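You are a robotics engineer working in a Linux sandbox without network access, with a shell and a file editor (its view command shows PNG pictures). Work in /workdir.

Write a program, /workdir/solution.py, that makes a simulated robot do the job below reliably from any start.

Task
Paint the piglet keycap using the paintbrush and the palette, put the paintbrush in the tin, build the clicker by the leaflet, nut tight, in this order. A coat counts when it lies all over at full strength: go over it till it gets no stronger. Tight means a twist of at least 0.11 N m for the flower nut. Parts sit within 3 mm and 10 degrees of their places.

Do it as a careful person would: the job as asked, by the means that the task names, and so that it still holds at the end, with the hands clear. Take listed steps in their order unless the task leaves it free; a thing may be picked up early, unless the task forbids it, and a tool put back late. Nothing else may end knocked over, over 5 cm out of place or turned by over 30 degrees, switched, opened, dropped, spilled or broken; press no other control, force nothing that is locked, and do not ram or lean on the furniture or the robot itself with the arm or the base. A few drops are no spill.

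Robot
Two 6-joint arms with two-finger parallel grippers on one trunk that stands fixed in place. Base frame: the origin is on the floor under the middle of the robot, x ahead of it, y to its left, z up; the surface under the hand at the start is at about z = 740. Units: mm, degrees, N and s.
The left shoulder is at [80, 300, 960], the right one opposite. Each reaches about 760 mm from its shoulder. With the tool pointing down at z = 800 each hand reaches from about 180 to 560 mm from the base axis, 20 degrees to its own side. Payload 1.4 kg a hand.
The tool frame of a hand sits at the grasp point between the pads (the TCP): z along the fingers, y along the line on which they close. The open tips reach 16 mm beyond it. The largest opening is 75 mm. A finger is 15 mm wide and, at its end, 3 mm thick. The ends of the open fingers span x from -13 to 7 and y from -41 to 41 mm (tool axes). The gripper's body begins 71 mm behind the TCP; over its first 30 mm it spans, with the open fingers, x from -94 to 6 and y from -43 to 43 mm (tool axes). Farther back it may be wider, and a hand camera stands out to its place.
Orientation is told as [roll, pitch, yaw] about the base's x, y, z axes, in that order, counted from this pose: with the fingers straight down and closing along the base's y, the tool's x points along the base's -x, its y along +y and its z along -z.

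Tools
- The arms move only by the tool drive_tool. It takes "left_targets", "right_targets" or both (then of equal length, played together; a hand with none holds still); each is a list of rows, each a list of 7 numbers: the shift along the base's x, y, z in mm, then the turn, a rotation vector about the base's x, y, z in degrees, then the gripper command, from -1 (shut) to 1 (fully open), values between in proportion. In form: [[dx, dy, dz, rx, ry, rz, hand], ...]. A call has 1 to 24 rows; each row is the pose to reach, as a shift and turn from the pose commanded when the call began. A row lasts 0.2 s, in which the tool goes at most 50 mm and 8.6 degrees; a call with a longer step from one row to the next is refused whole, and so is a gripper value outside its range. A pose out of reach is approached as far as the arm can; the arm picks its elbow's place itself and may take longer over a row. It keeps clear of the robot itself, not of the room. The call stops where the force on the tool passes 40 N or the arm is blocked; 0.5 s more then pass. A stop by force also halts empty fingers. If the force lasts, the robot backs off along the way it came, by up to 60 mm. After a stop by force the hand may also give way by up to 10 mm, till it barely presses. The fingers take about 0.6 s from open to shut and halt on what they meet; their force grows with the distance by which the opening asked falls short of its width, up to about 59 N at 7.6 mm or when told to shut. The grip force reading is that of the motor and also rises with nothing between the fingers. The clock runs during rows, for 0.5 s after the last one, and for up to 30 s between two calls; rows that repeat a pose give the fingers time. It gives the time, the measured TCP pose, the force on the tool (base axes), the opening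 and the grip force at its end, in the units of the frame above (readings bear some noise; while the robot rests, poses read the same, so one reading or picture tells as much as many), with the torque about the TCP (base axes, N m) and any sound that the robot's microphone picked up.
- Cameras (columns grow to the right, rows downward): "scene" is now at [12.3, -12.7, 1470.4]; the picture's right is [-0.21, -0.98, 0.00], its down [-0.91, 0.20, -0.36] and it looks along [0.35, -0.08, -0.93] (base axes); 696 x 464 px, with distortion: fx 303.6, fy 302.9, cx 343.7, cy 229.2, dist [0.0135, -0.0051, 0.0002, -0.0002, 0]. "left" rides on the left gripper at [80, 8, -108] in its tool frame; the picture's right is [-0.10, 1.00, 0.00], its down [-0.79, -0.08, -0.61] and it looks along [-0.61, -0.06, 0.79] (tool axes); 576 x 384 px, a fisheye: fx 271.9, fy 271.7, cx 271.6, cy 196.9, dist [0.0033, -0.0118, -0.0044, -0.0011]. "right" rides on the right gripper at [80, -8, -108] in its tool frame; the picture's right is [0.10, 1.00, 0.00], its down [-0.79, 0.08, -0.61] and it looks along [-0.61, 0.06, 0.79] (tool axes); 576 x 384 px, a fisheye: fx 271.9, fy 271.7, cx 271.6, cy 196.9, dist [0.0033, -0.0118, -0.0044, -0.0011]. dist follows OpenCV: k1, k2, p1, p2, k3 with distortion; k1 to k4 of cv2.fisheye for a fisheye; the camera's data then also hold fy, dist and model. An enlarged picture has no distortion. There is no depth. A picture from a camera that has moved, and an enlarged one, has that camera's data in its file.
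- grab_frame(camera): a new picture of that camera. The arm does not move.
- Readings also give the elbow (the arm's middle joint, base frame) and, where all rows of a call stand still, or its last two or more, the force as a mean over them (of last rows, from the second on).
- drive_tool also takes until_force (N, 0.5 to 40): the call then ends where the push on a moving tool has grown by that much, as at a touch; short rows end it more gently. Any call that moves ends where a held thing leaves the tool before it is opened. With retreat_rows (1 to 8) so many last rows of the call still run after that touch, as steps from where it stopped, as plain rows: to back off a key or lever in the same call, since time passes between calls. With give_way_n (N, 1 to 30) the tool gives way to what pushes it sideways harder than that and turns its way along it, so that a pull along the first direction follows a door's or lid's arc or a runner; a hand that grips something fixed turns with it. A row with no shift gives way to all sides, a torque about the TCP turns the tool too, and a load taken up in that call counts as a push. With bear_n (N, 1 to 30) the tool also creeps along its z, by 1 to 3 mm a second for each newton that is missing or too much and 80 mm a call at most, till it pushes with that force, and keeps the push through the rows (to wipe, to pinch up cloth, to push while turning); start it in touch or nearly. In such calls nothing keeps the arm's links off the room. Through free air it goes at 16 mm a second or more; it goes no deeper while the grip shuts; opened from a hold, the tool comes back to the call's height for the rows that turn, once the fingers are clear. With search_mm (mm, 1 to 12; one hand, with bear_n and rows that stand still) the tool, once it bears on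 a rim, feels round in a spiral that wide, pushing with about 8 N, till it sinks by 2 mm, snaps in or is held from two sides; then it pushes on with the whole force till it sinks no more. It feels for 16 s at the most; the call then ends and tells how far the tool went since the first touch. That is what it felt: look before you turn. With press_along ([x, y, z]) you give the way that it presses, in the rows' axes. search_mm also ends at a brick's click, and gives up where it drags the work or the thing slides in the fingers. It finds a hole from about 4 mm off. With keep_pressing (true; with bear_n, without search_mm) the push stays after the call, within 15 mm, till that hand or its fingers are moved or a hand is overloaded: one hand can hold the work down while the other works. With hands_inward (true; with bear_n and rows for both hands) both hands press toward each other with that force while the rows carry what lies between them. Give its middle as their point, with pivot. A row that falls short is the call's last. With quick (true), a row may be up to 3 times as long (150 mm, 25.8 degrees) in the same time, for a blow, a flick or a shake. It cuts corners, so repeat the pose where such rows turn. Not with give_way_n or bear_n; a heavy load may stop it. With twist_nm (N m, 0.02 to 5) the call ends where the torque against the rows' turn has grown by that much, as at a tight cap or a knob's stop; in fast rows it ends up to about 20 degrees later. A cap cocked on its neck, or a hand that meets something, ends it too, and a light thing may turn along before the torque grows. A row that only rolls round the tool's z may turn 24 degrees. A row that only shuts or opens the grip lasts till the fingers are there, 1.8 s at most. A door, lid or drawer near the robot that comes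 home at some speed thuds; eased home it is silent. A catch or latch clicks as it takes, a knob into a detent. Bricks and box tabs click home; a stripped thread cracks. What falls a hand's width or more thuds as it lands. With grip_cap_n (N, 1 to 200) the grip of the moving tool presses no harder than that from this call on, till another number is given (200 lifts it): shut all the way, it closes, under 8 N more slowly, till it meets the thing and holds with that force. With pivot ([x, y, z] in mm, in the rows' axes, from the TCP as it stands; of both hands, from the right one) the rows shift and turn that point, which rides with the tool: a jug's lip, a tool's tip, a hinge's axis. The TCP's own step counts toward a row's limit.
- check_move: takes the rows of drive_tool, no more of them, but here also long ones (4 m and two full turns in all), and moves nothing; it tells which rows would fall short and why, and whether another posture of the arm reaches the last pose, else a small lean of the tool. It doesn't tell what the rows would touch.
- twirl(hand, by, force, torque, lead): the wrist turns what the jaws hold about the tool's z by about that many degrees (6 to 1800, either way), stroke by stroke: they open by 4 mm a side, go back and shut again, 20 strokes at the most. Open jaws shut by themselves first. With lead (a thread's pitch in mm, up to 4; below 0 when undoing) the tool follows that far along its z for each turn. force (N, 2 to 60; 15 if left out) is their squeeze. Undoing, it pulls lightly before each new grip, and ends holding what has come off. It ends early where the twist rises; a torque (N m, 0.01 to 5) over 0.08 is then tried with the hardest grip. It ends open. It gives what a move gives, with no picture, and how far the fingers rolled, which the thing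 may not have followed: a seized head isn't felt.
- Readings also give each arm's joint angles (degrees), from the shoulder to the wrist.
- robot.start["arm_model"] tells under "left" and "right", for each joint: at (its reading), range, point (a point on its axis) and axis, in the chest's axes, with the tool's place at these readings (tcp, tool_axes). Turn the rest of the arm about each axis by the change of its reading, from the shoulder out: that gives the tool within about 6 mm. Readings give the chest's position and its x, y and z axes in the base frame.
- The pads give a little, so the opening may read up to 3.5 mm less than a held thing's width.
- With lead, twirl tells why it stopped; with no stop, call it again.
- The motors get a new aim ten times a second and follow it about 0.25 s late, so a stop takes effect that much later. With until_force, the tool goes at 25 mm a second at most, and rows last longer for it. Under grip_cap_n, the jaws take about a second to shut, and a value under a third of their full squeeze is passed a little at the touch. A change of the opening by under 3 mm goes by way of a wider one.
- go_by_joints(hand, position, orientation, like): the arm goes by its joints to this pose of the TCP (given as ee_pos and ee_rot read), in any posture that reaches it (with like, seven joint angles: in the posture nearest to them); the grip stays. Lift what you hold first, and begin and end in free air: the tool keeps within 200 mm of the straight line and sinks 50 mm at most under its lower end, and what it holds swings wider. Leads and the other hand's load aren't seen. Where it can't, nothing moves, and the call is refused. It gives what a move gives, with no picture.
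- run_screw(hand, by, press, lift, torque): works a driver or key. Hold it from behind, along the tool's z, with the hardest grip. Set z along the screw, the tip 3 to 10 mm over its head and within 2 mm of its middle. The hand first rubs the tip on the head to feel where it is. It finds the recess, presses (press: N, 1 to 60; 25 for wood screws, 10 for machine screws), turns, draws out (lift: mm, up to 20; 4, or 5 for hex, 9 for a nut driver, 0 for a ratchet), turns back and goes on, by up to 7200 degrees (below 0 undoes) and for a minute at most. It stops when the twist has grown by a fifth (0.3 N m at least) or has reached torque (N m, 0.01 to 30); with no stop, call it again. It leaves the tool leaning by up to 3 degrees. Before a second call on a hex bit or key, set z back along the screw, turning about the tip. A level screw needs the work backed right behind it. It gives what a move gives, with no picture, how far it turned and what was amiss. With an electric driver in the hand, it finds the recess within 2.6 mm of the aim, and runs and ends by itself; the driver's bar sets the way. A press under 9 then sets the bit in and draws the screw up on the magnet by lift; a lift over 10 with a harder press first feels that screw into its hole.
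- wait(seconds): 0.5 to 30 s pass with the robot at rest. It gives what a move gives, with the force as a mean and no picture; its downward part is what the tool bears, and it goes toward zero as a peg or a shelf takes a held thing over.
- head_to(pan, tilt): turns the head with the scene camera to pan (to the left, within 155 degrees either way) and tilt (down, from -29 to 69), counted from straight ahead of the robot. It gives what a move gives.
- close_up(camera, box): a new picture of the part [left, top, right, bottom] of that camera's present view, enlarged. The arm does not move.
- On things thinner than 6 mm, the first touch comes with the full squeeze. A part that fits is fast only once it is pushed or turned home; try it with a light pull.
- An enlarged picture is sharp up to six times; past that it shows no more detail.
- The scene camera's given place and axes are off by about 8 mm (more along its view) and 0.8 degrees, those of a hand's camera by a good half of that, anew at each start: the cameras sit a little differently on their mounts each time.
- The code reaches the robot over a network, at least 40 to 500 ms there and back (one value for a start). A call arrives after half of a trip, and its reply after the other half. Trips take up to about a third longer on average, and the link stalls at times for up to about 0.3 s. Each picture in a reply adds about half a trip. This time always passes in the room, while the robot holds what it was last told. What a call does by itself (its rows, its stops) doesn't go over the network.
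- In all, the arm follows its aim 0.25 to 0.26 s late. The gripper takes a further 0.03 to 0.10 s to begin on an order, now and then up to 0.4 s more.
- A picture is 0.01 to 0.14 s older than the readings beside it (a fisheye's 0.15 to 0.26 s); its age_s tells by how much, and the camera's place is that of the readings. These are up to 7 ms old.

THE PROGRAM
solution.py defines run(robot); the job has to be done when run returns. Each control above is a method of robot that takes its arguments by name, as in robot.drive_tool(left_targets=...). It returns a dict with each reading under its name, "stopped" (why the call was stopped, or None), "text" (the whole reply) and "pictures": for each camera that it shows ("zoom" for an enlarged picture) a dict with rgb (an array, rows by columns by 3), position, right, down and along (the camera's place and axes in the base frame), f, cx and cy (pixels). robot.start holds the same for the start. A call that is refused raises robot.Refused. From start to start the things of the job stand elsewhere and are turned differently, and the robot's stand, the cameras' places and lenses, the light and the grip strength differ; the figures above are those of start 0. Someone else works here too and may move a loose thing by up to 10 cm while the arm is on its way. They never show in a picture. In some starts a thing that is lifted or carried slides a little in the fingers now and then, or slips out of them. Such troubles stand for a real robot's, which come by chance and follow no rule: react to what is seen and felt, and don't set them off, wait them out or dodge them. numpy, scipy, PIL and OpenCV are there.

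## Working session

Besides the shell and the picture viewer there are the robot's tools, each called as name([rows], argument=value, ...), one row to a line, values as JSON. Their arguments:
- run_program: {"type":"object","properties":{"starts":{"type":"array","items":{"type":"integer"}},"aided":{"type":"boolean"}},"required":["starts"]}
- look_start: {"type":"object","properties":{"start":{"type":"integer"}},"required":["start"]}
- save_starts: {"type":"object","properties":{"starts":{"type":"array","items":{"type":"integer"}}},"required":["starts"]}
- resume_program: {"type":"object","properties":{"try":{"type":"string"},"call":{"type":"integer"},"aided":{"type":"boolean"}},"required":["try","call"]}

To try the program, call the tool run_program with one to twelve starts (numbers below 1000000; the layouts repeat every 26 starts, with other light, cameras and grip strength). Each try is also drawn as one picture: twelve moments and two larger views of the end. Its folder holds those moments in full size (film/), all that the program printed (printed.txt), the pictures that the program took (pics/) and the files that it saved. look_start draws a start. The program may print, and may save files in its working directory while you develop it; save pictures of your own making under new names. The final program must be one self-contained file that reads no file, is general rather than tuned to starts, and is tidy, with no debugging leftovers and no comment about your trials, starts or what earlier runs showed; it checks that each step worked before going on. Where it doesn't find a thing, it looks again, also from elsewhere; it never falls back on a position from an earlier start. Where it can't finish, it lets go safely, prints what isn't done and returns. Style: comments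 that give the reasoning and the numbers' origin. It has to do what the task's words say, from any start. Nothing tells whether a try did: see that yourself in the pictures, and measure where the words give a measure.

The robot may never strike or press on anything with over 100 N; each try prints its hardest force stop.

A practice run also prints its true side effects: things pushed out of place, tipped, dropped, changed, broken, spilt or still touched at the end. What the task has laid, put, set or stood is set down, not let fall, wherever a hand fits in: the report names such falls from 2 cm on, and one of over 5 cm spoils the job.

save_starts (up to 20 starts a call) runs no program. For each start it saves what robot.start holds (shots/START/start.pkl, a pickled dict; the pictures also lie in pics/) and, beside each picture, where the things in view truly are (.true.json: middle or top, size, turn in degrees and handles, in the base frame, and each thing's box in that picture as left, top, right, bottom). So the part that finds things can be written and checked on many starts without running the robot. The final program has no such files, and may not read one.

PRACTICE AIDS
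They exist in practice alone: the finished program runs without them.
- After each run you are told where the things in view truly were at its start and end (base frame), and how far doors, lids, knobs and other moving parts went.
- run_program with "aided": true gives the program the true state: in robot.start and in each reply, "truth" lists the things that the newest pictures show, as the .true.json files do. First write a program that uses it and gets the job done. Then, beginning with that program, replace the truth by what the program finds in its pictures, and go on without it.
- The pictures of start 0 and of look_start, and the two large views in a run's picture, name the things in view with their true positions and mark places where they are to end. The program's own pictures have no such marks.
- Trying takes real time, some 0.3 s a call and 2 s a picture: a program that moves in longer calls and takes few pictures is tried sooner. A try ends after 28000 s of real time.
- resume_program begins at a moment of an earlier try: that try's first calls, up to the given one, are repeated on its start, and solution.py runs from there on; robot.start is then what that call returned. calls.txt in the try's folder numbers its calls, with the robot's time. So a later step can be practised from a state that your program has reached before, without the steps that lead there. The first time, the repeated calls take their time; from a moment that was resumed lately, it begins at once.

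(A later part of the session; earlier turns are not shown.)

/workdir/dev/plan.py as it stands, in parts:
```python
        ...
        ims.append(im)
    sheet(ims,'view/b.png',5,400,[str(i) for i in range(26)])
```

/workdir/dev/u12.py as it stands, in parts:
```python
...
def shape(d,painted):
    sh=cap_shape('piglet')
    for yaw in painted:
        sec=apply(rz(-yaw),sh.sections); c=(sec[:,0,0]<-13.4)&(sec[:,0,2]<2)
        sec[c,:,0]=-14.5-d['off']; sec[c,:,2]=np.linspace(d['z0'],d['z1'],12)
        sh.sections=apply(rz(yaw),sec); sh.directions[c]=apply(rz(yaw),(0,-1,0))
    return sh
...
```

run_program(starts=[304,308,309,310,311,312,313,314,315,316,317,318])

```text
start 304: the program ran to its end; ended at 1555 s after 788 calls; force stops 0; side effects: none; picture: runs/086_start304/film.png
truly, at the start (base frame, mm): paintbrush middle [357.0, -230.0, 762.0], turned 3.0 degrees; piglet keycap middle [372.0, -70.0, 747.0], turned 85.0 degrees; palette middle [482.0, -375.0, 745.0], turned -104.0 degrees; tin top [271.0, -365.0, 744.0], turned -95.0 degrees; clicker base middle [256.0, -11.0, 759.0], turned 87.0 degrees; clicker cover middle [504.0, 272.0, 744.0], turned 97.0 degrees; flower nut middle [434.0, 256.0, 747.0], turned -5.0 degrees; hen keycap middle [394.0, 145.0, 747.0], turned -65.0 degrees; cow keycap middle [479.0, -63.0, 747.0], turned -17.0 degrees; panda keycap middle [329.0, 74.0, 747.0], turned -44.0 degrees; brush rest middle [358.0, -235.0, 752.0], turned -87.0 degrees; tin middle [271.0, -365.0, 749.0], turned -95.0 degrees; first switch stem middle [251.0, -89.0, 774.0], slid to -0.0 (shut 0.0, open 3.0); second switch stem middle [254.0, -51.0, 774.0], slid to -0.0 (shut 0.0, open 3.0); leaflet middle [626.0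, -70.0, 873.0], turned -87.0 degrees; fourth switch stem middle [258.0, 25.0, 774.0], slid to -0.0 (shut 0.0, open 3.0)
truly, at the end (base frame, mm): paintbrush middle [267.0, -364.0, 749.0], turned -6.0 degrees; piglet keycap middle [258.0, 27.0, 781.0], turned 87.0 degrees; palette middle [482.0, -376.0, 745.0], turned -104.0 degrees; tin top [266.0, -364.0, 744.0], turned -95.0 degrees; clicker base middle [256.0, -9.0, 759.0], turned 86.0 degrees; clicker cover middle [256.0, -9.0, 762.0], turned 87.0 degrees; flower nut middle [262.0, 75.0, 774.0], turned -56.0 degrees; hen keycap middle [251.0, -87.0, 781.0], turned 86.0 degrees; cow keycap middle [254.0, -49.0, 781.0], turned 86.0 degrees; panda keycap middle [256.0, -11.0, 781.0], turned 87.0 degrees; tin middle [266.0, -364.0, 749.0], turned -95.0 degrees; brush rest middle [358.0, -235.0, 752.0], turned -87.0 degrees
truly, parts that move: first switch stem slides from 0 (shut) to 3 (open) mm: -0 at the start, -0 to -0 on the way, -0 at the end; second switch stem slides from 0 (shut) to 3 (open) mm: -0 at the start, -0 to 3 on the way, -0 at the end; fourth switch stem slides from 0 (shut) to 3 (open) mm: -0 at the start, -0 to -0 on the way, -0 at the end; third switch stem slides from 0 (shut) to 3 (open) mm: -0 at the start, -0 to -0 on the way, -0 at the end
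Done.

start 308: the program ran to its end; ended at 1209 s after 674 calls; force stops 0; side effects: none; picture: runs/086_start308/film.png
truly, at the start (base frame, mm): paintbrush middle [434.0, -300.0, 762.0], turned -1.0 degrees; piglet keycap middle [382.0, 51.0, 747.0], turned -93.0 degrees; palette middle [515.0, -276.0, 745.0], turned -97.0 degrees; tin top [339.0, -380.0, 744.0], turned -91.0 degrees; clicker base middle [372.0, -50.0, 759.0], turned 19.0 degrees; clicker cover middle [514.0, 164.0, 744.0], turned 86.0 degrees; flower nut middle [452.0, 197.0, 747.0], turned -87.0 degrees; hen keycap middle [354.0, 224.0, 747.0], turned -170.0 degrees; cow keycap middle [524.0, 1.0, 747.0], turned -9.0 degrees; panda keycap middle [361.0, 127.0, 747.0], turned -119.0 degrees; brush rest middle [435.0, -305.0, 752.0], turned -91.0 degrees; tin middle [339.0, -380.0, 749.0], turned -91.0 degrees; second switch stem middle [334.0, -63.0, 774.0], slid to -0.0 (shut 0.0, open 3.0); first switch stem middle [298.0, -76.0, 774.0], slid to -0.0 (shut 0.0, open 3.0); third switch stem middle [370.0, -51.0, 774.0], slid to -0.0 (shut 0.0, open 3.0); fourth switch stem middle [406.0, -38.0, 774.0], slid to -0.0 (shut 0.0, open 3.0)
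truly, at the end (base frame, mm): paintbrush middle [334.0, -380.0, 748.0], turned -1.0 degrees; piglet keycap middle [404.0, 71.0, 781.0], turned 61.0 degrees; palette middle [515.0, -275.0, 745.0], turned -97.0 degrees; tin top [335.0, -379.0, 744.0], turned -90.0 degrees; clicker base middle [386.0, 39.0, 759.0], turned 61.0 degrees; clicker cover middle [386.0, 40.0, 762.0], turned 61.0 degrees; flower nut middle [428.0, 113.0, 774.0], turned 153.0 degrees; hen keycap middle [347.0, -28.0, 781.0], turned 61.0 degrees; cow keycap middle [366.0, 5.0, 781.0], turned 61.0 degrees; panda keycap middle [385.0, 38.0, 781.0], turned 61.0 degrees; tin middle [335.0, -379.0, 749.0], turned -90.0 degrees; brush rest middle [435.0, -305.0, 752.0], turned -92.0 degrees
truly, parts that move: second switch stem slides from 0 (shut) to 3 (open) mm: -0 at the start, -0 to 3 on the way, -0 at the end; first switch stem slides from 0 (shut) to 3 (open) mm: -0 at the start, -0 to 3 on the way, -0 at the end; third switch stem slides from 0 (shut) to 3 (open) mm: -0 at the start, -0 to 3 on the way, -0 at the end; fourth switch stem slides from 0 (shut) to 3 (open) mm: -0 at the start, -0 to 3 on the way, -0 at the end
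Done.

start 309: the program ran to its end; ended at 1319 s after 751 calls; force stops 0; side effects: none; picture: runs/086_start309/film.png
truly, at the start (base frame, mm): paintbrush middle [412.0, -391.0, 762.0], turned -2.0 degrees; piglet keycap middle [360.0, -69.0, 747.0], turned -110.0 degrees; palette middle [501.0, -342.0, 745.0], turned -103.0 degrees; tin top [323.0, -372.0, 744.0], turned -81.0 degrees; clicker base middle [433.0, -163.0, 759.0], turned -161.0 degrees; clicker cover middle [516.0, 102.0, 744.0], turned -94.0 degrees; flower nut middle [371.0, 156.0, 747.0], turned 166.0 degrees; hen keycap middle [437.0, 39.0, 747.0], turned 116.0 degrees; cow keycap middle [453.0, -53.0, 747.0], turned -25.0 degrees; panda keycap middle [290.0, -63.0, 747.0], turned 159.0 degrees; fourth switch stem middle [399.0, -175.0, 774.0], slid to -0.0 (shut 0.0, open 3.0); brush rest middle [413.0, -396.0, 752.0], turned -92.0 degrees; tin middle [323.0, -372.0, 749.0], turned -81.0 degrees; third switch stem middle [435.0, -162.0, 774.0], slid to -0.0 (shut 0.0, open 3.0); second switch stem middle [471.0, -150.0, 774.0], slid to -0.0 (shut 0.0, open 3.0); first switch stem middle [507.0, -138.0, 774.0], slid to -0.0 (shut 0.0, open 3.0)
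truly, at the end (base frame, mm): paintbrush middle [322.0, -372.0, 749.0], turned -170.0 degrees; piglet keycap middle [444.0, 238.0, 781.0], turned 91.0 degrees; palette middle [502.0, -342.0, 745.0], turned -103.0 degrees; tin top [326.0, -372.0, 744.0], turned -80.0 degrees; clicker base middle [444.0, 202.0, 759.0], turned 90.0 degrees; clicker cover middle [444.0, 203.0, 762.0], turned 90.0 degrees; flower nut middle [444.0, 287.0, 774.0], turned -99.0 degrees; hen keycap middle [444.0, 124.0, 781.0], turned 90.0 degrees; cow keycap middle [444.0, 162.0, 781.0], turned 91.0 degrees; panda keycap middle [444.0, 200.0, 781.0], turned 90.0 degrees; tin middle [326.0, -372.0, 749.0], turned -80.0 degrees; brush rest middle [413.0, -396.0, 752.0], turned -92.0 degrees; fourth switch stem middle [444.0, 238.0, 774.0], slid to -0.0 (shut 0.0, open 3.0)
truly, parts that move: fourth switch stem slides from 0 (shut) to 3 (open) mm: -0 at the start, -0 to 3 on the way, -0 at the end; third switch stem slides from 0 (shut) to 3 (open) mm: -0 at the start, -0 to 3 on the way, -0 at the end; second switch stem slides from 0 (shut) to 3 (open) mm: -0 at the start, -0 to 3 on the way, -0 at the end; first switch stem slides from 0 (shut) to 3 (open) mm: -0 at the start, -0 to 3 on the way, -0 at the end
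Done.

start 310: the program ran to its end; ended at 1384 s after 773 calls; force stops 0; side effects: none; picture: runs/086_start310/film.png
truly, at the start (base frame, mm): paintbrush middle [456.0, -296.0, 762.0], turned 18.0 degrees; piglet keycap middle [518.0, 20.0, 747.0], turned -109.0 degrees; palette middle [555.0, -361.0, 745.0], turned 87.0 degrees; tin top [360.0, -299.0, 744.0], turned -94.0 degrees; clicker base middle [418.0, -126.0, 759.0], turned 0.0 degrees; clicker cover middle [676.0, 233.0, 744.0], turned -160.0 degrees; flower nut middle [572.0, 336.0, 747.0], turned -76.0 degrees; hen keycap middle [451.0, 178.0, 747.0], turned 170.0 degrees; cow keycap middle [572.0, -26.0, 747.0], turned 168.0 degrees; panda keycap middle [402.0, 242.0, 747.0], turned 90.0 degrees; tin middle [360.0, -299.0, 749.0], turned -94.0 degrees; brush rest middle [458.0, -300.0, 752.0], turned -72.0 degrees; second switch stem middle [378.0, -126.0, 774.0], slid to -0.0 (shut 0.0, open 3.0); third switch stem middle [416.0, -126.0, 774.0], slid to -0.0 (shut 0.0, open 3.0); first switch stem middle [340.0, -127.0, 774.0], slid to -0.0 (shut 0.0, open 3.0); fourth switch stem middle [454.0, -126.0, 774.0], slid to -0.0 (shut 0.0, open 3.0)
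truly, at the end (base frame, mm): paintbrush middle [355.0, -300.0, 749.0], turned -4.0 degrees; piglet keycap middle [429.0, 49.0, 781.0], turned 58.0 degrees; palette middle [555.0, -361.0, 745.0], turned 87.0 degrees; tin top [356.0, -298.0, 744.0], turned -94.0 degrees; clicker base middle [410.0, 18.0, 759.0], turned 59.0 degrees; clicker cover middle [411.0, 18.0, 762.0], turned 59.0 degrees; flower nut middle [454.0, 91.0, 774.0], turned -126.0 degrees; hen keycap middle [370.0, -49.0, 781.0], turned 59.0 degrees; cow keycap middle [390.0, -16.0, 781.0], turned 59.0 degrees; panda keycap middle [409.0, 16.0, 781.0], turned 59.0 degrees; tin middle [356.0, -298.0, 749.0], turned -94.0 degrees; brush rest middle [458.0, -300.0, 752.0], turned -73.0 degrees
truly, parts that move: second switch stem slides from 0 (shut) to 3 (open) mm: -0 at the start, -0 to 3 on the way, -0 at the end; third switch stem slides from 0 (shut) to 3 (open) mm: -0 at the start, -0 to 3 on the way, -0 at the end; first switch stem slides from 0 (shut) to 3 (open) mm: -0 at the start, -0 to 3 on the way, -0 at the end; fourth switch stem slides from 0 (shut) to 3 (open) mm: -0 at the start, -0 to 3 on the way, -0 at the end
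put the nut on: the nut is not where it was
Done.

start 311: the program ran to its end; ended at 1538 s after 828 calls; force stops 1, the hardest at 40 N; side effects: none; picture: runs/086_start311/film.png
truly, at the start (base frame, mm): paintbrush middle [385.0, -336.0, 762.0], turned 28.0 degrees; piglet keycap middle [383.0, 106.0, 747.0], turned -23.0 degrees; palette middle [410.0, -93.0, 745.0], turned -26.0 degrees; tin top [267.0, -255.0, 744.0], turned -94.0 degrees; clicker base middle [306.0, 28.0, 759.0], turned -169.0 degrees; clicker cover middle [473.0, 226.0, 744.0], turned -80.0 degrees; flower nut middle [343.0, 368.0, 747.0], turned -42.0 degrees; hen keycap middle [350.0, 240.0, 747.0], turned 10.0 degrees; cow keycap middle [361.0, 183.0, 747.0], turned -88.0 degrees; panda keycap middle [299.0, 140.0, 747.0], turned 128.0 degrees; brush rest middle [387.0, -340.0, 752.0], turned -62.0 degrees; tin middle [267.0, -255.0, 749.0], turned -94.0 degrees; first switch stem middle [383.0, 42.0, 774.0], slid to -0.0 (shut 0.0, open 3.0); second switch stem middle [345.0, 35.0, 774.0], slid to -0.0 (shut 0.0, open 3.0); third switch stem middle [308.0, 28.0, 774.0], slid to -0.0 (shut 0.0, open 3.0); fourth switch stem middle [271.0, 21.0, 774.0], slid to -0.0 (shut 0.0, open 3.0)
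truly, at the end (base frame, mm): paintbrush middle [259.0, -254.0, 748.0], turned -5.0 degrees; piglet keycap middle [386.0, 69.0, 781.0], turned 46.0 degrees; palette middle [410.0, -93.0, 745.0], turned -27.0 degrees; tin top [263.0, -254.0, 744.0], turned -94.0 degrees; clicker base middle [360.0, 43.0, 759.0], turned 46.0 degrees; clicker cover middle [360.0, 43.0, 762.0], turned 46.0 degrees; flower nut middle [420.0, 104.0, 774.0], turned -103.0 degrees; hen keycap middle [306.0, -13.0, 781.0], turned 46.0 degrees; cow keycap middle [333.0, 15.0, 781.0], turned 46.0 degrees; panda keycap middle [359.0, 42.0, 781.0], turned 46.0 degrees; brush rest middle [387.0, -340.0, 752.0], turned -62.0 degrees; tin middle [263.0, -254.0, 749.0], turned -94.0 degrees
truly, parts that move: first switch stem slides from 0 (shut) to 3 (open) mm: -0 at the start, -0 to 3 on the way, -0 at the end; second switch stem slides from 0 (shut) to 3 (open) mm: -0 at the start, -0 to 3 on the way, -0 at the end; third switch stem slides from 0 (shut) to 3 (open) mm: -0 at the start, -0 to 3 on the way, -0 at the end; fourth switch stem slides from 0 (shut) to 3 (open) mm: -0 at the start, -0 to 3 on the way, -0 at the end
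click the panda on: the panda does not click on
Done.

start 312: the program ran to its end; ended at 1219 s after 706 calls; force stops 0; side effects: none; picture: runs/086_start312/film.png
truly, at the start (base frame, mm): paintbrush middle [310.0, -308.0, 762.0], turned 2.0 degrees; piglet keycap middle [246.0, 120.0, 747.0], turned -40.0 degrees; palette middle [400.0, -224.0, 745.0], turned -104.0 degrees; tin top [229.0, -242.0, 744.0], turned -94.0 degrees; clicker base middle [275.0, -48.0, 759.0], turned -4.0 degrees; clicker cover middle [512.0, 285.0, 744.0], turned 163.0 degrees; flower nut middle [244.0, 279.0, 747.0], turned 67.0 degrees; hen keycap middle [354.0, 281.0, 747.0], turned 106.0 degrees; cow keycap middle [388.0, 50.0, 747.0], turned -85.0 degrees; panda keycap middle [209.0, 194.0, 747.0], turned -91.0 degrees; brush rest middle [311.0, -313.0, 752.0], turned -88.0 degrees; tin middle [229.0, -242.0, 749.0], turned -94.0 degrees; fourth switch stem middle [311.0, -50.0, 774.0], slid to -0.0 (shut 0.0, open 3.0); third switch stem middle [273.0, -48.0, 774.0], slid to -0.0 (shut 0.0, open 3.0); leaflet middle [582.0, -49.0, 873.0], turned -90.0 degrees; second switch stem middle [235.0, -45.0, 774.0], slid to -0.0 (shut 0.0, open 3.0)
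truly, at the end (base frame, mm): paintbrush middle [232.0, -242.0, 749.0], turned 177.0 degrees; piglet keycap middle [350.0, 131.0, 781.0], turned 58.0 degrees; palette middle [400.0, -223.0, 745.0], turned -104.0 degrees; tin top [232.0, -244.0, 744.0], turned -94.0 degrees; clicker base middle [331.0, 100.0, 759.0], turned 58.0 degrees; clicker cover middle [332.0, 100.0, 762.0], turned 59.0 degrees; flower nut middle [376.0, 173.0, 774.0], turned 82.0 degrees; hen keycap middle [291.0, 34.0, 781.0], turned 58.0 degrees; cow keycap middle [311.0, 66.0, 781.0], turned 59.0 degrees; panda keycap middle [330.0, 98.0, 781.0], turned 59.0 degrees; brush rest middle [310.0, -313.0, 752.0], turned -88.0 degrees; tin middle [232.0, -244.0, 749.0], turned -94.0 degrees; fourth switch stem middle [350.0, 131.0, 774.0], slid to -0.0 (shut 0.0, open 3.0)
truly, parts that move: fourth switch stem slides from 0 (shut) to 3 (open) mm: -0 at the start, -0 to 3 on the way, -0 at the end; third switch stem slides from 0 (shut) to 3 (open) mm: -0 at the start, -0 to 3 on the way, -0 at the end; second switch stem slides from 0 (shut) to 3 (open) mm: -0 at the start, -0 to 3 on the way, -0 at the end; first switch stem slides from 0 (shut) to 3 (open) mm: -0 at the start, -0 to 3 on the way, -0 at the end
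paint the piglet's first wall: the piglet is not where it was
paint the piglet's first wall: the piglet is not where it was
Done.

start 313: the program ran to its end; ended at 1615 s after 717 calls; force stops 0; side effects: none; picture: runs/086_start313/film.png
truly, at the start (base frame, mm): paintbrush middle [353.0, -355.0, 762.0], turned 16.0 degrees; piglet keycap middle [329.0, -52.0, 747.0], turned 47.0 degrees; palette middle [516.0, -421.0, 745.0], turned -159.0 degrees; tin top [255.0, -383.0, 744.0], turned -93.0 degrees; clicker base middle [305.0, -182.0, 759.0], turned -162.0 degrees; clicker cover middle [481.0, 221.0, 744.0], turned -111.0 degrees; flower nut middle [344.0, 238.0, 747.0], turned -98.0 degrees; hen keycap middle [376.0, 126.0, 747.0], turned -151.0 degrees; cow keycap middle [449.0, -48.0, 747.0], turned -8.0 degrees; panda keycap middle [364.0, 24.0, 747.0], turned 21.0 degrees; brush rest middle [355.0, -360.0, 752.0], turned -74.0 degrees; second switch stem middle [343.0, -170.0, 774.0], slid to -0.0 (shut 0.0, open 3.0); first switch stem middle [379.0, -158.0, 774.0], slid to -0.0 (shut 0.0, open 3.0); third switch stem middle [307.0, -181.0, 774.0], slid to -0.0 (shut 0.0, open 3.0); fourth switch stem middle [271.0, -193.0, 774.0], slid to -0.0 (shut 0.0, open 3.0); tin middle [255.0, -383.0, 749.0], turned -93.0 degrees
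truly, at the end (base frame, mm): paintbrush middle [257.0, -383.0, 749.0], turned -3.0 degrees; piglet keycap middle [273.0, 51.0, 781.0], turned 118.0 degrees; palette middle [516.0, -421.0, 745.0], turned -159.0 degrees; tin top [255.0, -383.0, 744.0], turned -93.0 degrees; clicker base middle [291.0, 19.0, 759.0], turned 119.0 degrees; clicker cover middle [291.0, 19.0, 762.0], turned 119.0 degrees; flower nut middle [250.0, 94.0, 774.0], turned -119.0 degrees; hen keycap middle [328.0, -49.0, 781.0], turned 119.0 degrees; cow keycap middle [310.0, -16.0, 781.0], turned 119.0 degrees; panda keycap middle [292.0, 17.0, 781.0], turned 119.0 degrees; tin middle [255.0, -383.0, 749.0], turned -93.0 degrees; brush rest middle [356.0, -359.0, 752.0], turned -74.0 degrees
truly, parts that move: second switch stem slides from 0 (shut) to 3 (open) mm: -0 at the start, -0 to 3 on the way, -0 at the end; first switch stem slides from 0 (shut) to 3 (open) mm: -0 at the start, -0 to 3 on the way, -0 at the end; third switch stem slides from 0 (shut) to 3 (open) mm: -0 at the start, -0 to 3 on the way, -0 at the end; fourth switch stem slides from 0 (shut) to 3 (open) mm: -0 at the start, -0 to 3 on the way, -0 at the end
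paint the piglet's first wall: the piglet is not where it was
Done.

start 314: the program ran to its end; ended at 1278 s after 722 calls; force stops 0; side effects: none; picture: runs/086_start314/film.png
truly, at the start (base frame, mm): paintbrush middle [410.0, -324.0, 762.0], turned 4.0 degrees; piglet keycap middle [424.0, 61.0, 747.0], turned 139.0 degrees; palette middle [499.0, -232.0, 745.0], turned -78.0 degrees; tin top [333.0, -280.0, 744.0], turned -91.0 degrees; clicker base middle [403.0, -66.0, 759.0], turned -12.0 degrees; clicker cover middle [561.0, 159.0, 744.0], turned -66.0 degrees; flower nut middle [343.0, 375.0, 747.0], turned 132.0 degrees; hen keycap middle [344.0, 172.0, 747.0], turned 43.0 degrees; cow keycap middle [460.0, 128.0, 747.0], turned 118.0 degrees; panda keycap middle [278.0, 217.0, 747.0], turned 95.0 degrees; brush rest middle [411.0, -329.0, 752.0], turned -86.0 degrees; tin middle [333.0, -280.0, 749.0], turned -91.0 degrees; fourth switch stem middle [438.0, -73.0, 774.0], slid to -0.0 (shut 0.0, open 3.0); third switch stem middle [401.0, -66.0, 774.0], slid to -0.0 (shut 0.0, open 3.0); second switch stem middle [364.0, -58.0, 774.0], slid to -0.0 (shut 0.0, open 3.0); first switch stem middle [327.0, -50.0, 774.0], slid to -0.0 (shut 0.0, open 3.0)
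truly, at the end (base frame, mm): paintbrush middle [330.0, -280.0, 749.0], turned 0.0 degrees; piglet keycap middle [390.0, 40.0, 781.0], turned -44.0 degrees; palette middle [500.0, -232.0, 745.0], turned -78.0 degrees; tin top [330.0, -280.0, 744.0], turned -91.0 degrees; clicker base middle [364.0, 65.0, 759.0], turned -44.0 degrees; clicker cover middle [365.0, 65.0, 762.0], turned -44.0 degrees; flower nut middle [426.0, 6.0, 774.0], turned 134.0 degrees; hen keycap middle [308.0, 119.0, 781.0], turned -44.0 degrees; cow keycap middle [335.0, 92.0, 781.0], turned -44.0 degrees; panda keycap middle [363.0, 66.0, 781.0], turned -44.0 degrees; brush rest middle [412.0, -327.0, 752.0], turned -86.0 degrees; tin middle [330.0, -280.0, 749.0], turned -91.0 degrees
truly, parts that move: fourth switch stem slides from 0 (shut) to 3 (open) mm: -0 at the start, -0 to 3 on the way, -0 at the end; third switch stem slides from 0 (shut) to 3 (open) mm: -0 at the start, -0 to 3 on the way, -0 at the end; second switch stem slides from 0 (shut) to 3 (open) mm: -0 at the start, -0 to 3 on the way, -0 at the end; first switch stem slides from 0 (shut) to 3 (open) mm: -0 at the start, -0 to 3 on the way, -0 at the end
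Done.

start 315: the program ran to its end; ended at 1721 s after 825 calls; force stops 0; side effects: none; picture: runs/086_start315/film.png
truly, at the start (base frame, mm): paintbrush middle [467.0, -361.0, 762.0], turned 2.0 degrees; piglet keycap middle [428.0, -91.0, 747.0], turned -21.0 degrees; palette middle [560.0, -393.0, 745.0], turned -75.0 degrees; tin top [363.0, -374.0, 744.0], turned -96.0 degrees; clicker base middle [518.0, -135.0, 759.0], turned -90.0 degrees; clicker cover middle [351.0, 198.0, 744.0], turned -86.0 degrees; flower nut middle [577.0, 255.0, 747.0], turned 70.0 degrees; hen keycap middle [478.0, 66.0, 747.0], turned 9.0 degrees; cow keycap middle [514.0, 130.0, 747.0], turned 158.0 degrees; panda keycap middle [423.0, 174.0, 747.0], turned -71.0 degrees; tin middle [363.0, -374.0, 749.0], turned -96.0 degrees; brush rest middle [468.0, -366.0, 752.0], turned -88.0 degrees; fourth switch stem middle [518.0, -171.0, 774.0], slid to -0.0 (shut 0.0, open 3.0); third switch stem middle [518.0, -133.0, 774.0], slid to -0.0 (shut 0.0, open 3.0); second switch stem middle [518.0, -95.0, 774.0], slid to -0.0 (shut 0.0, open 3.0); first switch stem middle [518.0, -57.0, 774.0], slid to -0.0 (shut 0.0, open 3.0)
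truly, at the end (base frame, mm): paintbrush middle [361.0, -376.0, 749.0], turned -6.0 degrees; piglet keycap middle [386.0, -101.0, 781.0], turned -119.0 degrees; palette middle [561.0, -394.0, 745.0], turned -75.0 degrees; tin top [361.0, -373.0, 744.0], turned -96.0 degrees; clicker base middle [404.0, -69.0, 759.0], turned -120.0 degrees; clicker cover middle [404.0, -68.0, 762.0], turned -120.0 degrees; flower nut middle [362.0, -143.0, 774.0], turned -13.0 degrees; hen keycap middle [443.0, -1.0, 781.0], turned -120.0 degrees; cow keycap middle [424.0, -34.0, 781.0], turned -120.0 degrees; panda keycap middle [405.0, -67.0, 781.0], turned -120.0 degrees; tin middle [361.0, -373.0, 749.0], turned -96.0 degrees; brush rest middle [467.0, -364.0, 752.0], turned -89.0 degrees
truly, parts that move: fourth switch stem slides from 0 (shut) to 3 (open) mm: -0 at the start, -0 to 3 on the way, -0 at the end; third switch stem slides from 0 (shut) to 3 (open) mm: -0 at the start, -0 to 3 on the way, -0 at the end; second switch stem slides from 0 (shut) to 3 (open) mm: -0 at the start, -0 to 3 on the way, -0 at the end; first switch stem slides from 0 (shut) to 3 (open) mm: -0 at the start, -0 to 3 on the way, -0 at the end
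Done.

start 316: the program ran to its end; ended at 1213 s after 678 calls; force stops 0; side effects: none; picture: runs/086_start316/film.png
truly, at the start (base frame, mm): paintbrush middle [314.0, -168.0, 762.0], turned 1.0 degrees; piglet keycap middle [324.0, 124.0, 747.0], turned -7.0 degrees; palette middle [475.0, -348.0, 745.0], turned -119.0 degrees; tin top [209.0, -276.0, 744.0], turned -94.0 degrees; clicker base middle [387.0, 115.0, 759.0], turned 91.0 degrees; clicker cover middle [494.0, 345.0, 744.0], turned -45.0 degrees; flower nut middle [294.0, 281.0, 747.0], turned -115.0 degrees; hen keycap middle [259.0, 354.0, 747.0], turned -61.0 degrees; cow keycap middle [258.0, 155.0, 747.0], turned 86.0 degrees; panda keycap middle [301.0, 225.0, 747.0], turned 153.0 degrees; fourth switch stem middle [386.0, 151.0, 774.0], slid to -0.0 (shut 0.0, open 3.0); brush rest middle [315.0, -173.0, 752.0], turned -89.0 degrees; third switch stem middle [387.0, 113.0, 774.0], slid to -0.0 (shut 0.0, open 3.0); tin middle [209.0, -276.0, 749.0], turned -94.0 degrees; second switch stem middle [388.0, 75.0, 774.0], slid to -0.0 (shut 0.0, open 3.0); first switch stem middle [389.0, 37.0, 774.0], slid to -0.0 (shut 0.0, open 3.0)
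truly, at the end (base frame, mm): paintbrush middle [183.0, -273.0, 748.0], turned -6.0 degrees; piglet keycap middle [373.0, 152.0, 781.0], turned 88.0 degrees; palette middle [475.0, -349.0, 745.0], turned -120.0 degrees; tin top [209.0, -277.0, 744.0], turned -95.0 degrees; clicker base middle [372.0, 116.0, 759.0], turned 88.0 degrees; clicker cover middle [372.0, 116.0, 762.0], turned 88.0 degrees; flower nut middle [376.0, 201.0, 774.0], turned 91.0 degrees; hen keycap middle [370.0, 38.0, 781.0], turned 88.0 degrees; cow keycap middle [371.0, 76.0, 781.0], turned 87.0 degrees; panda keycap middle [372.0, 114.0, 781.0], turned 88.0 degrees; tin middle [209.0, -277.0, 749.0], turned -95.0 degrees; brush rest middle [315.0, -173.0, 752.0], turned -89.0 degrees; fourth switch stem middle [374.0, 152.0, 774.0], slid to -0.0 (shut 0.0, open 3.0)
truly, parts that move: fourth switch stem slides from 0 (shut) to 3 (open) mm: -0 at the start, -0 to 3 on the way, -0 at the end; third switch stem slides from 0 (shut) to 3 (open) mm: -0 at the start, -0 to 3 on the way, -0 at the end; second switch stem slides from 0 (shut) to 3 (open) mm: -0 at the start, -0 to 3 on the way, -0 at the end; first switch stem slides from 0 (shut) to 3 (open) mm: -0 at the start, -0 to 3 on the way, -0 at the end
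Done.

start 317: the program ran to its end; ended at 1274 s after 725 calls; force stops 0; side effects: none; picture: runs/086_start317/film.png
truly, at the start (base frame, mm): paintbrush middle [372.0, -278.0, 762.0], turned 0.0 degrees; piglet keycap middle [279.0, -13.0, 747.0], turned 9.0 degrees; palette middle [459.0, -279.0, 745.0], turned -91.0 degrees; tin top [281.0, -339.0, 744.0], turned -91.0 degrees; clicker base middle [469.0, -83.0, 759.0], turned 89.0 degrees; clicker cover middle [524.0, 248.0, 744.0], turned -110.0 degrees; flower nut middle [327.0, 358.0, 747.0], turned 71.0 degrees; hen keycap middle [303.0, 181.0, 747.0], turned -12.0 degrees; cow keycap middle [423.0, 168.0, 747.0], turned -74.0 degrees; panda keycap middle [298.0, 127.0, 747.0], turned 141.0 degrees; brush rest middle [372.0, -283.0, 752.0], turned -90.0 degrees; tin middle [281.0, -339.0, 749.0], turned -91.0 degrees; first switch stem middle [468.0, -161.0, 774.0], slid to -0.0 (shut 0.0, open 3.0); second switch stem middle [468.0, -123.0, 774.0], slid to -0.0 (shut 0.0, open 3.0); third switch stem middle [469.0, -85.0, 774.0], slid to -0.0 (shut 0.0, open 3.0); fourth switch stem middle [470.0, -47.0, 774.0], slid to -0.0 (shut 0.0, open 3.0)
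truly, at the end (base frame, mm): paintbrush middle [279.0, -339.0, 749.0], turned -1.0 degrees; piglet keycap middle [413.0, 35.0, 781.0], turned 56.0 degrees; palette middle [459.0, -279.0, 745.0], turned -91.0 degrees; tin top [281.0, -339.0, 744.0], turned -91.0 degrees; clicker base middle [393.0, 5.0, 759.0], turned 56.0 degrees; clicker cover middle [394.0, 5.0, 762.0], turned 56.0 degrees; flower nut middle [441.0, 76.0, 774.0], turned 36.0 degrees; hen keycap middle [350.0, -60.0, 781.0], turned 56.0 degrees; cow keycap middle [371.0, -28.0, 781.0], turned 56.0 degrees; panda keycap middle [392.0, 3.0, 781.0], turned 56.0 degrees; tin middle [281.0, -339.0, 749.0], turned -91.0 degrees; brush rest middle [372.0, -283.0, 752.0], turned -90.0 degrees
truly, parts that move: first switch stem slides from 0 (shut) to 3 (open) mm: -0 at the start, -0 to 3 on the way, -0 at the end; second switch stem slides from 0 (shut) to 3 (open) mm: -0 at the start, -0 to 3 on the way, -0 at the end; third switch stem slides from 0 (shut) to 3 (open) mm: -0 at the start, -0 to 3 on the way, -0 at the end; fourth switch stem slides from 0 (shut) to 3 (open) mm: -0 at the start, -0 to 3 on the way, -0 at the end
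Done.

start 318: the program ran to its end; ended at 1453 s after 792 calls; force stops 0; side effects: none; picture: runs/086_start318/film.png
truly, at the start (base frame, mm): paintbrush middle [463.0, -365.0, 762.0], turned 21.0 degrees; piglet keycap middle [418.0, -96.0, 747.0], turned -7.0 degrees; palette middle [586.0, -434.0, 745.0], turned -78.0 degrees; tin top [345.0, -375.0, 744.0], turned -89.0 degrees; clicker base middle [491.0, -196.0, 759.0], turned -1.0 degrees; clicker cover middle [677.0, 180.0, 744.0], turned 159.0 degrees; flower nut middle [394.0, 106.0, 747.0], turned 21.0 degrees; hen keycap middle [539.0, 77.0, 747.0], turned 46.0 degrees; cow keycap middle [488.0, -74.0, 747.0], turned 18.0 degrees; panda keycap middle [455.0, 95.0, 747.0], turned -42.0 degrees; first switch stem middle [413.0, -195.0, 774.0], slid to -0.0 (shut 0.0, open 3.0); second switch stem middle [451.0, -196.0, 774.0], slid to -0.0 (shut 0.0, open 3.0); tin middle [345.0, -375.0, 749.0], turned -89.0 degrees; brush rest middle [466.0, -370.0, 752.0], turned -69.0 degrees; third switch stem middle [489.0, -196.0, 774.0], slid to -0.0 (shut 0.0, open 3.0); fourth switch stem middle [527.0, -196.0, 774.0], slid to -0.0 (shut 0.0, open 3.0)
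truly, at the end (base frame, mm): paintbrush middle [339.0, -374.0, 748.0], turned 1.0 degrees; piglet keycap middle [371.0, -70.0, 781.0], turned -121.0 degrees; palette middle [586.0, -434.0, 745.0], turned -79.0 degrees; tin top [340.0, -374.0, 744.0], turned -89.0 degrees; clicker base middle [389.0, -39.0, 759.0], turned -120.0 degrees; clicker cover middle [389.0, -39.0, 762.0], turned -120.0 degrees; flower nut middle [346.0, -112.0, 774.0], turned 16.0 degrees; hen keycap middle [429.0, 29.0, 781.0], turned -121.0 degrees; cow keycap middle [409.0, -4.0, 781.0], turned -121.0 degrees; panda keycap middle [390.0, -37.0, 781.0], turned -121.0 degrees; tin middle [340.0, -374.0, 749.0], turned -89.0 degrees; brush rest middle [464.0, -368.0, 752.0], turned -69.0 degrees
truly, parts that move: first switch stem slides from 0 (shut) to 3 (open) mm: -0 at the start, -0 to 3 on the way, -0 at the end; second switch stem slides from 0 (shut) to 3 (open) mm: -0 at the start, -0 to 3 on the way, -0 at the end; third switch stem slides from 0 (shut) to 3 (open) mm: -0 at the start, -0 to 3 on the way, -0 at the end; fourth switch stem slides from 0 (shut) to 3 (open) mm: -0 at the start, -0 to 3 on the way, -0 at the end
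Done.
```

```bash
cd /workdir; cmp solution.py dev/final_v5.py && echo same; python3 dev/walls.py 086; python3 - <<'EOF'
import cv2,glob,numpy as np
ims=[]
for d in sorted(glob.glob('runs/086_start*')):
    im=cv2.imread(sorted(glob.glob(d+'/film/*.png'))[-1]); h,w=im.shape[:2]
    c=im[int(.3*h):int(.75*h),int(.25*w):int(.8*w)]
    c=cv2.resize(c,(530,290),interpolation=cv2.INTER_CUBIC); cv2.putText(c,d[-3:],(3,18),0,.6,(0,255,255),2); ims.append(c)
cv2.imwrite('view/b.png',np.vstack([np.hstack(ims[i:i+3]) for i in range(0,12,3)]))
EOF
grep -v "drive_tool$\|close_up$\|grab_frame$" runs/086_start311/calls.txt | head
```

```text
same
086_start304 [(176, 31), (258, 18), (334, 18), (415, 21)]
086_start308 [(155, 23), (238, 19), (317, 19), (393, 19)]
086_start309 [(168, 25), (259, 23), (346, 23), (427, 21)]
086_start310 [(167, 25), (251, 20), (324, 17), (398, 17)]
086_start311 [(184, 25), (262, 17), (341, 19), (418, 19)]
086_start312 [(177, 27), (267, 23), (353, 23), (439, 23)]
086_start313 [(197, 25), (272, 17), (345, 17), (421, 19)]
086_start314 [(167, 27), (262, 25), (340, 19), (422, 21)]
086_start315 [(196, 26), (285, 23), (364, 19), (444, 21)]
086_start316 [(154, 22), (239, 20), (320, 19), (397, 18)]
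086_start317 [(159, 23), (249, 23), (331, 21), (417, 23)]
086_start318 [(180, 23), (264, 21), (349, 23), (428, 20)]
2 4.3 s head_to
```

View /workdir/view/a.png

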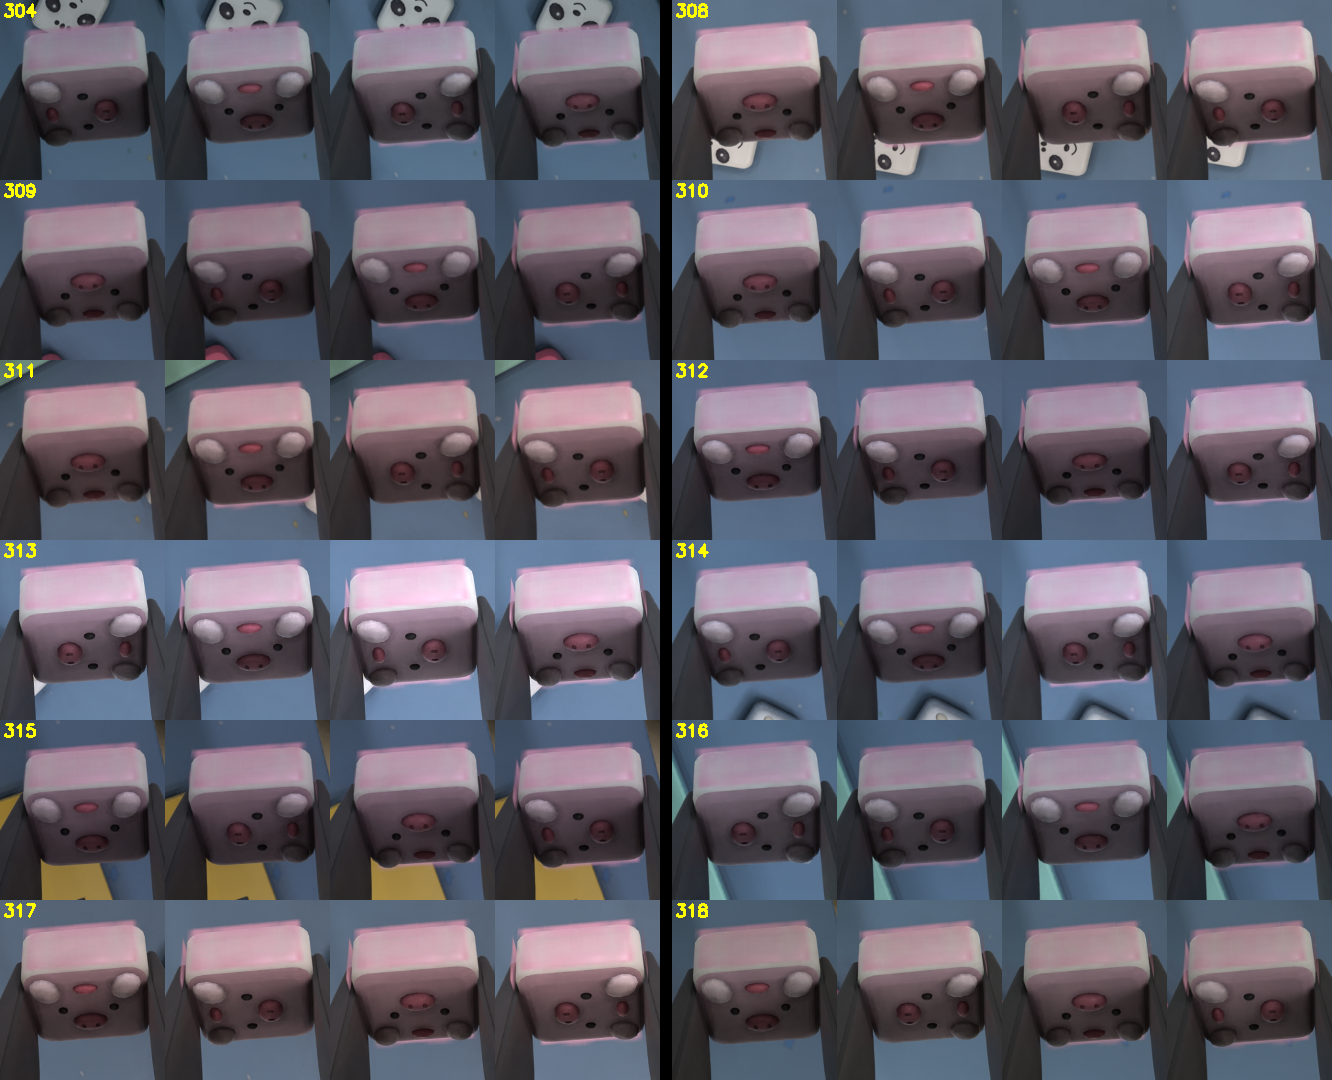

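View /workdir/view/b.png

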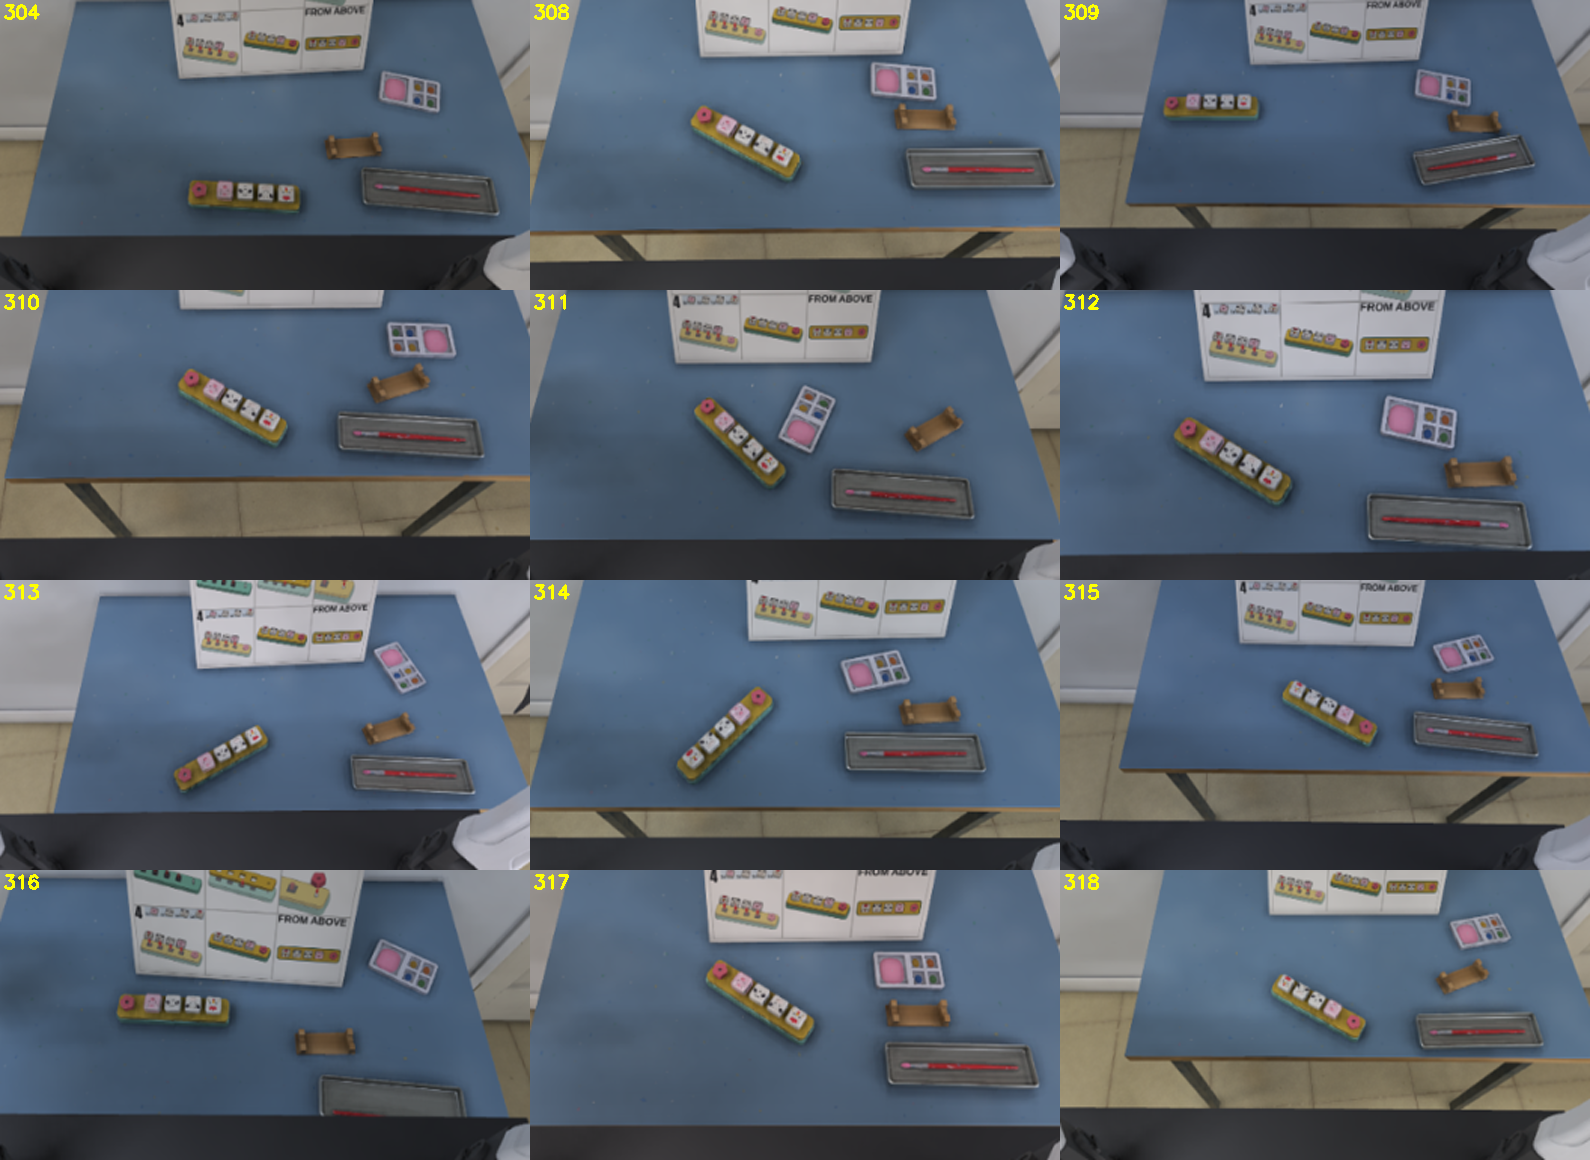

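View /workdir/runs/086_start316/film.png

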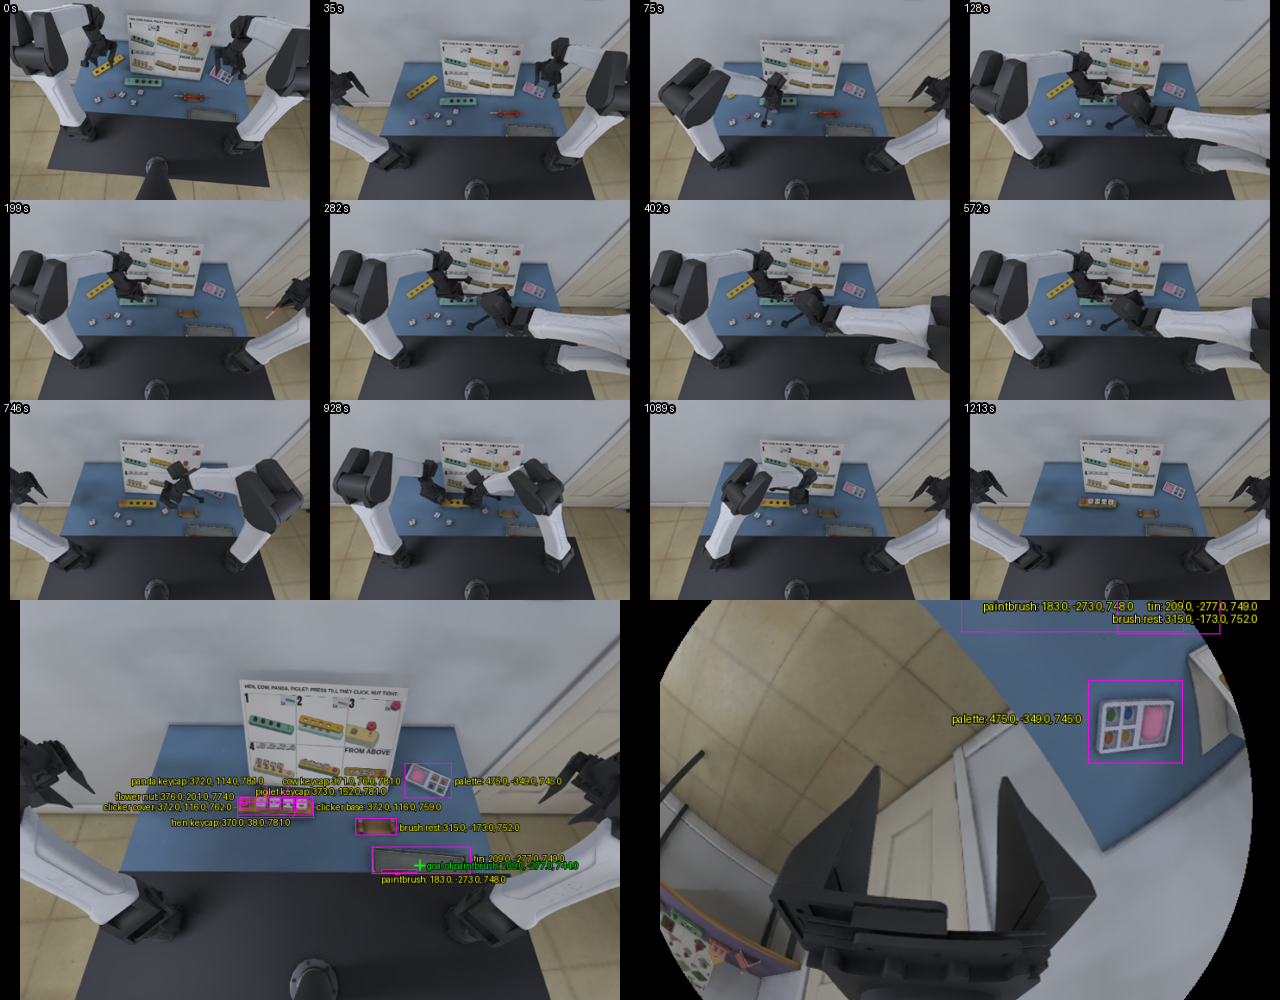

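```bash
cd /workdir; python3 - <<'EOF'
import cv2,glob,json,numpy as np
d='runs/086_start316/pics/'
fs=sorted([f for f in glob.glob(d+'*.png') if 398<int(f.split('/')[-1].split('_')[0])<440],key=lambda f:int(f.split('/')[-1].split('_')[0]))[:12]
ims=[]
for f in fs:
    im=cv2.imread(f); h,w=im.shape[:2]; s=min(400/w,300/h); im=cv2.resize(im,None,fx=s,fy=s,interpolation=cv2.INTER_AREA)
    c=np.zeros((300,400,3),np.uint8); c[:im.shape[0],:im.shape[1]]=im; cv2.putText(c,f.split('/')[-1],(3,18),0,.6,(0,255,255),2); ims.append(c)
while len(ims)%4: ims.append(0*ims[0])
cv2.imwrite('view/b.png',np.vstack([np.hstack(ims[i:i+4]) for i in range(0,len(ims),4)]))
EOF
grep -n -i "#.*\(trial\|experiment\|earlier run\|start [0-9]\|debug\|todo\|practice\)" solution.py; grep -n "print(\|imwrite\|np.save\|import " solution.py; cmp solution.py runs/086_start318/solution.py && echo "is the tested file"
```

```text
12:import functools
13:import itertools
14:from typing import NamedTuple
16:import cv2
17:import numpy as np
18:from scipy.ndimage import gaussian_filter1d
19:from scipy.optimize import least_squares
20:from scipy.spatial import Delaunay
1318:def footprint(length, width):
1567:        points = apply(pose, footprint(*self.kinds[name].size[:2]))
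2352:                print(f"{task}: {trouble}")
2364:        print("Not done:", "; ".join(task for task, _ in steps))
2366:        print("Done.")
is the tested file
```

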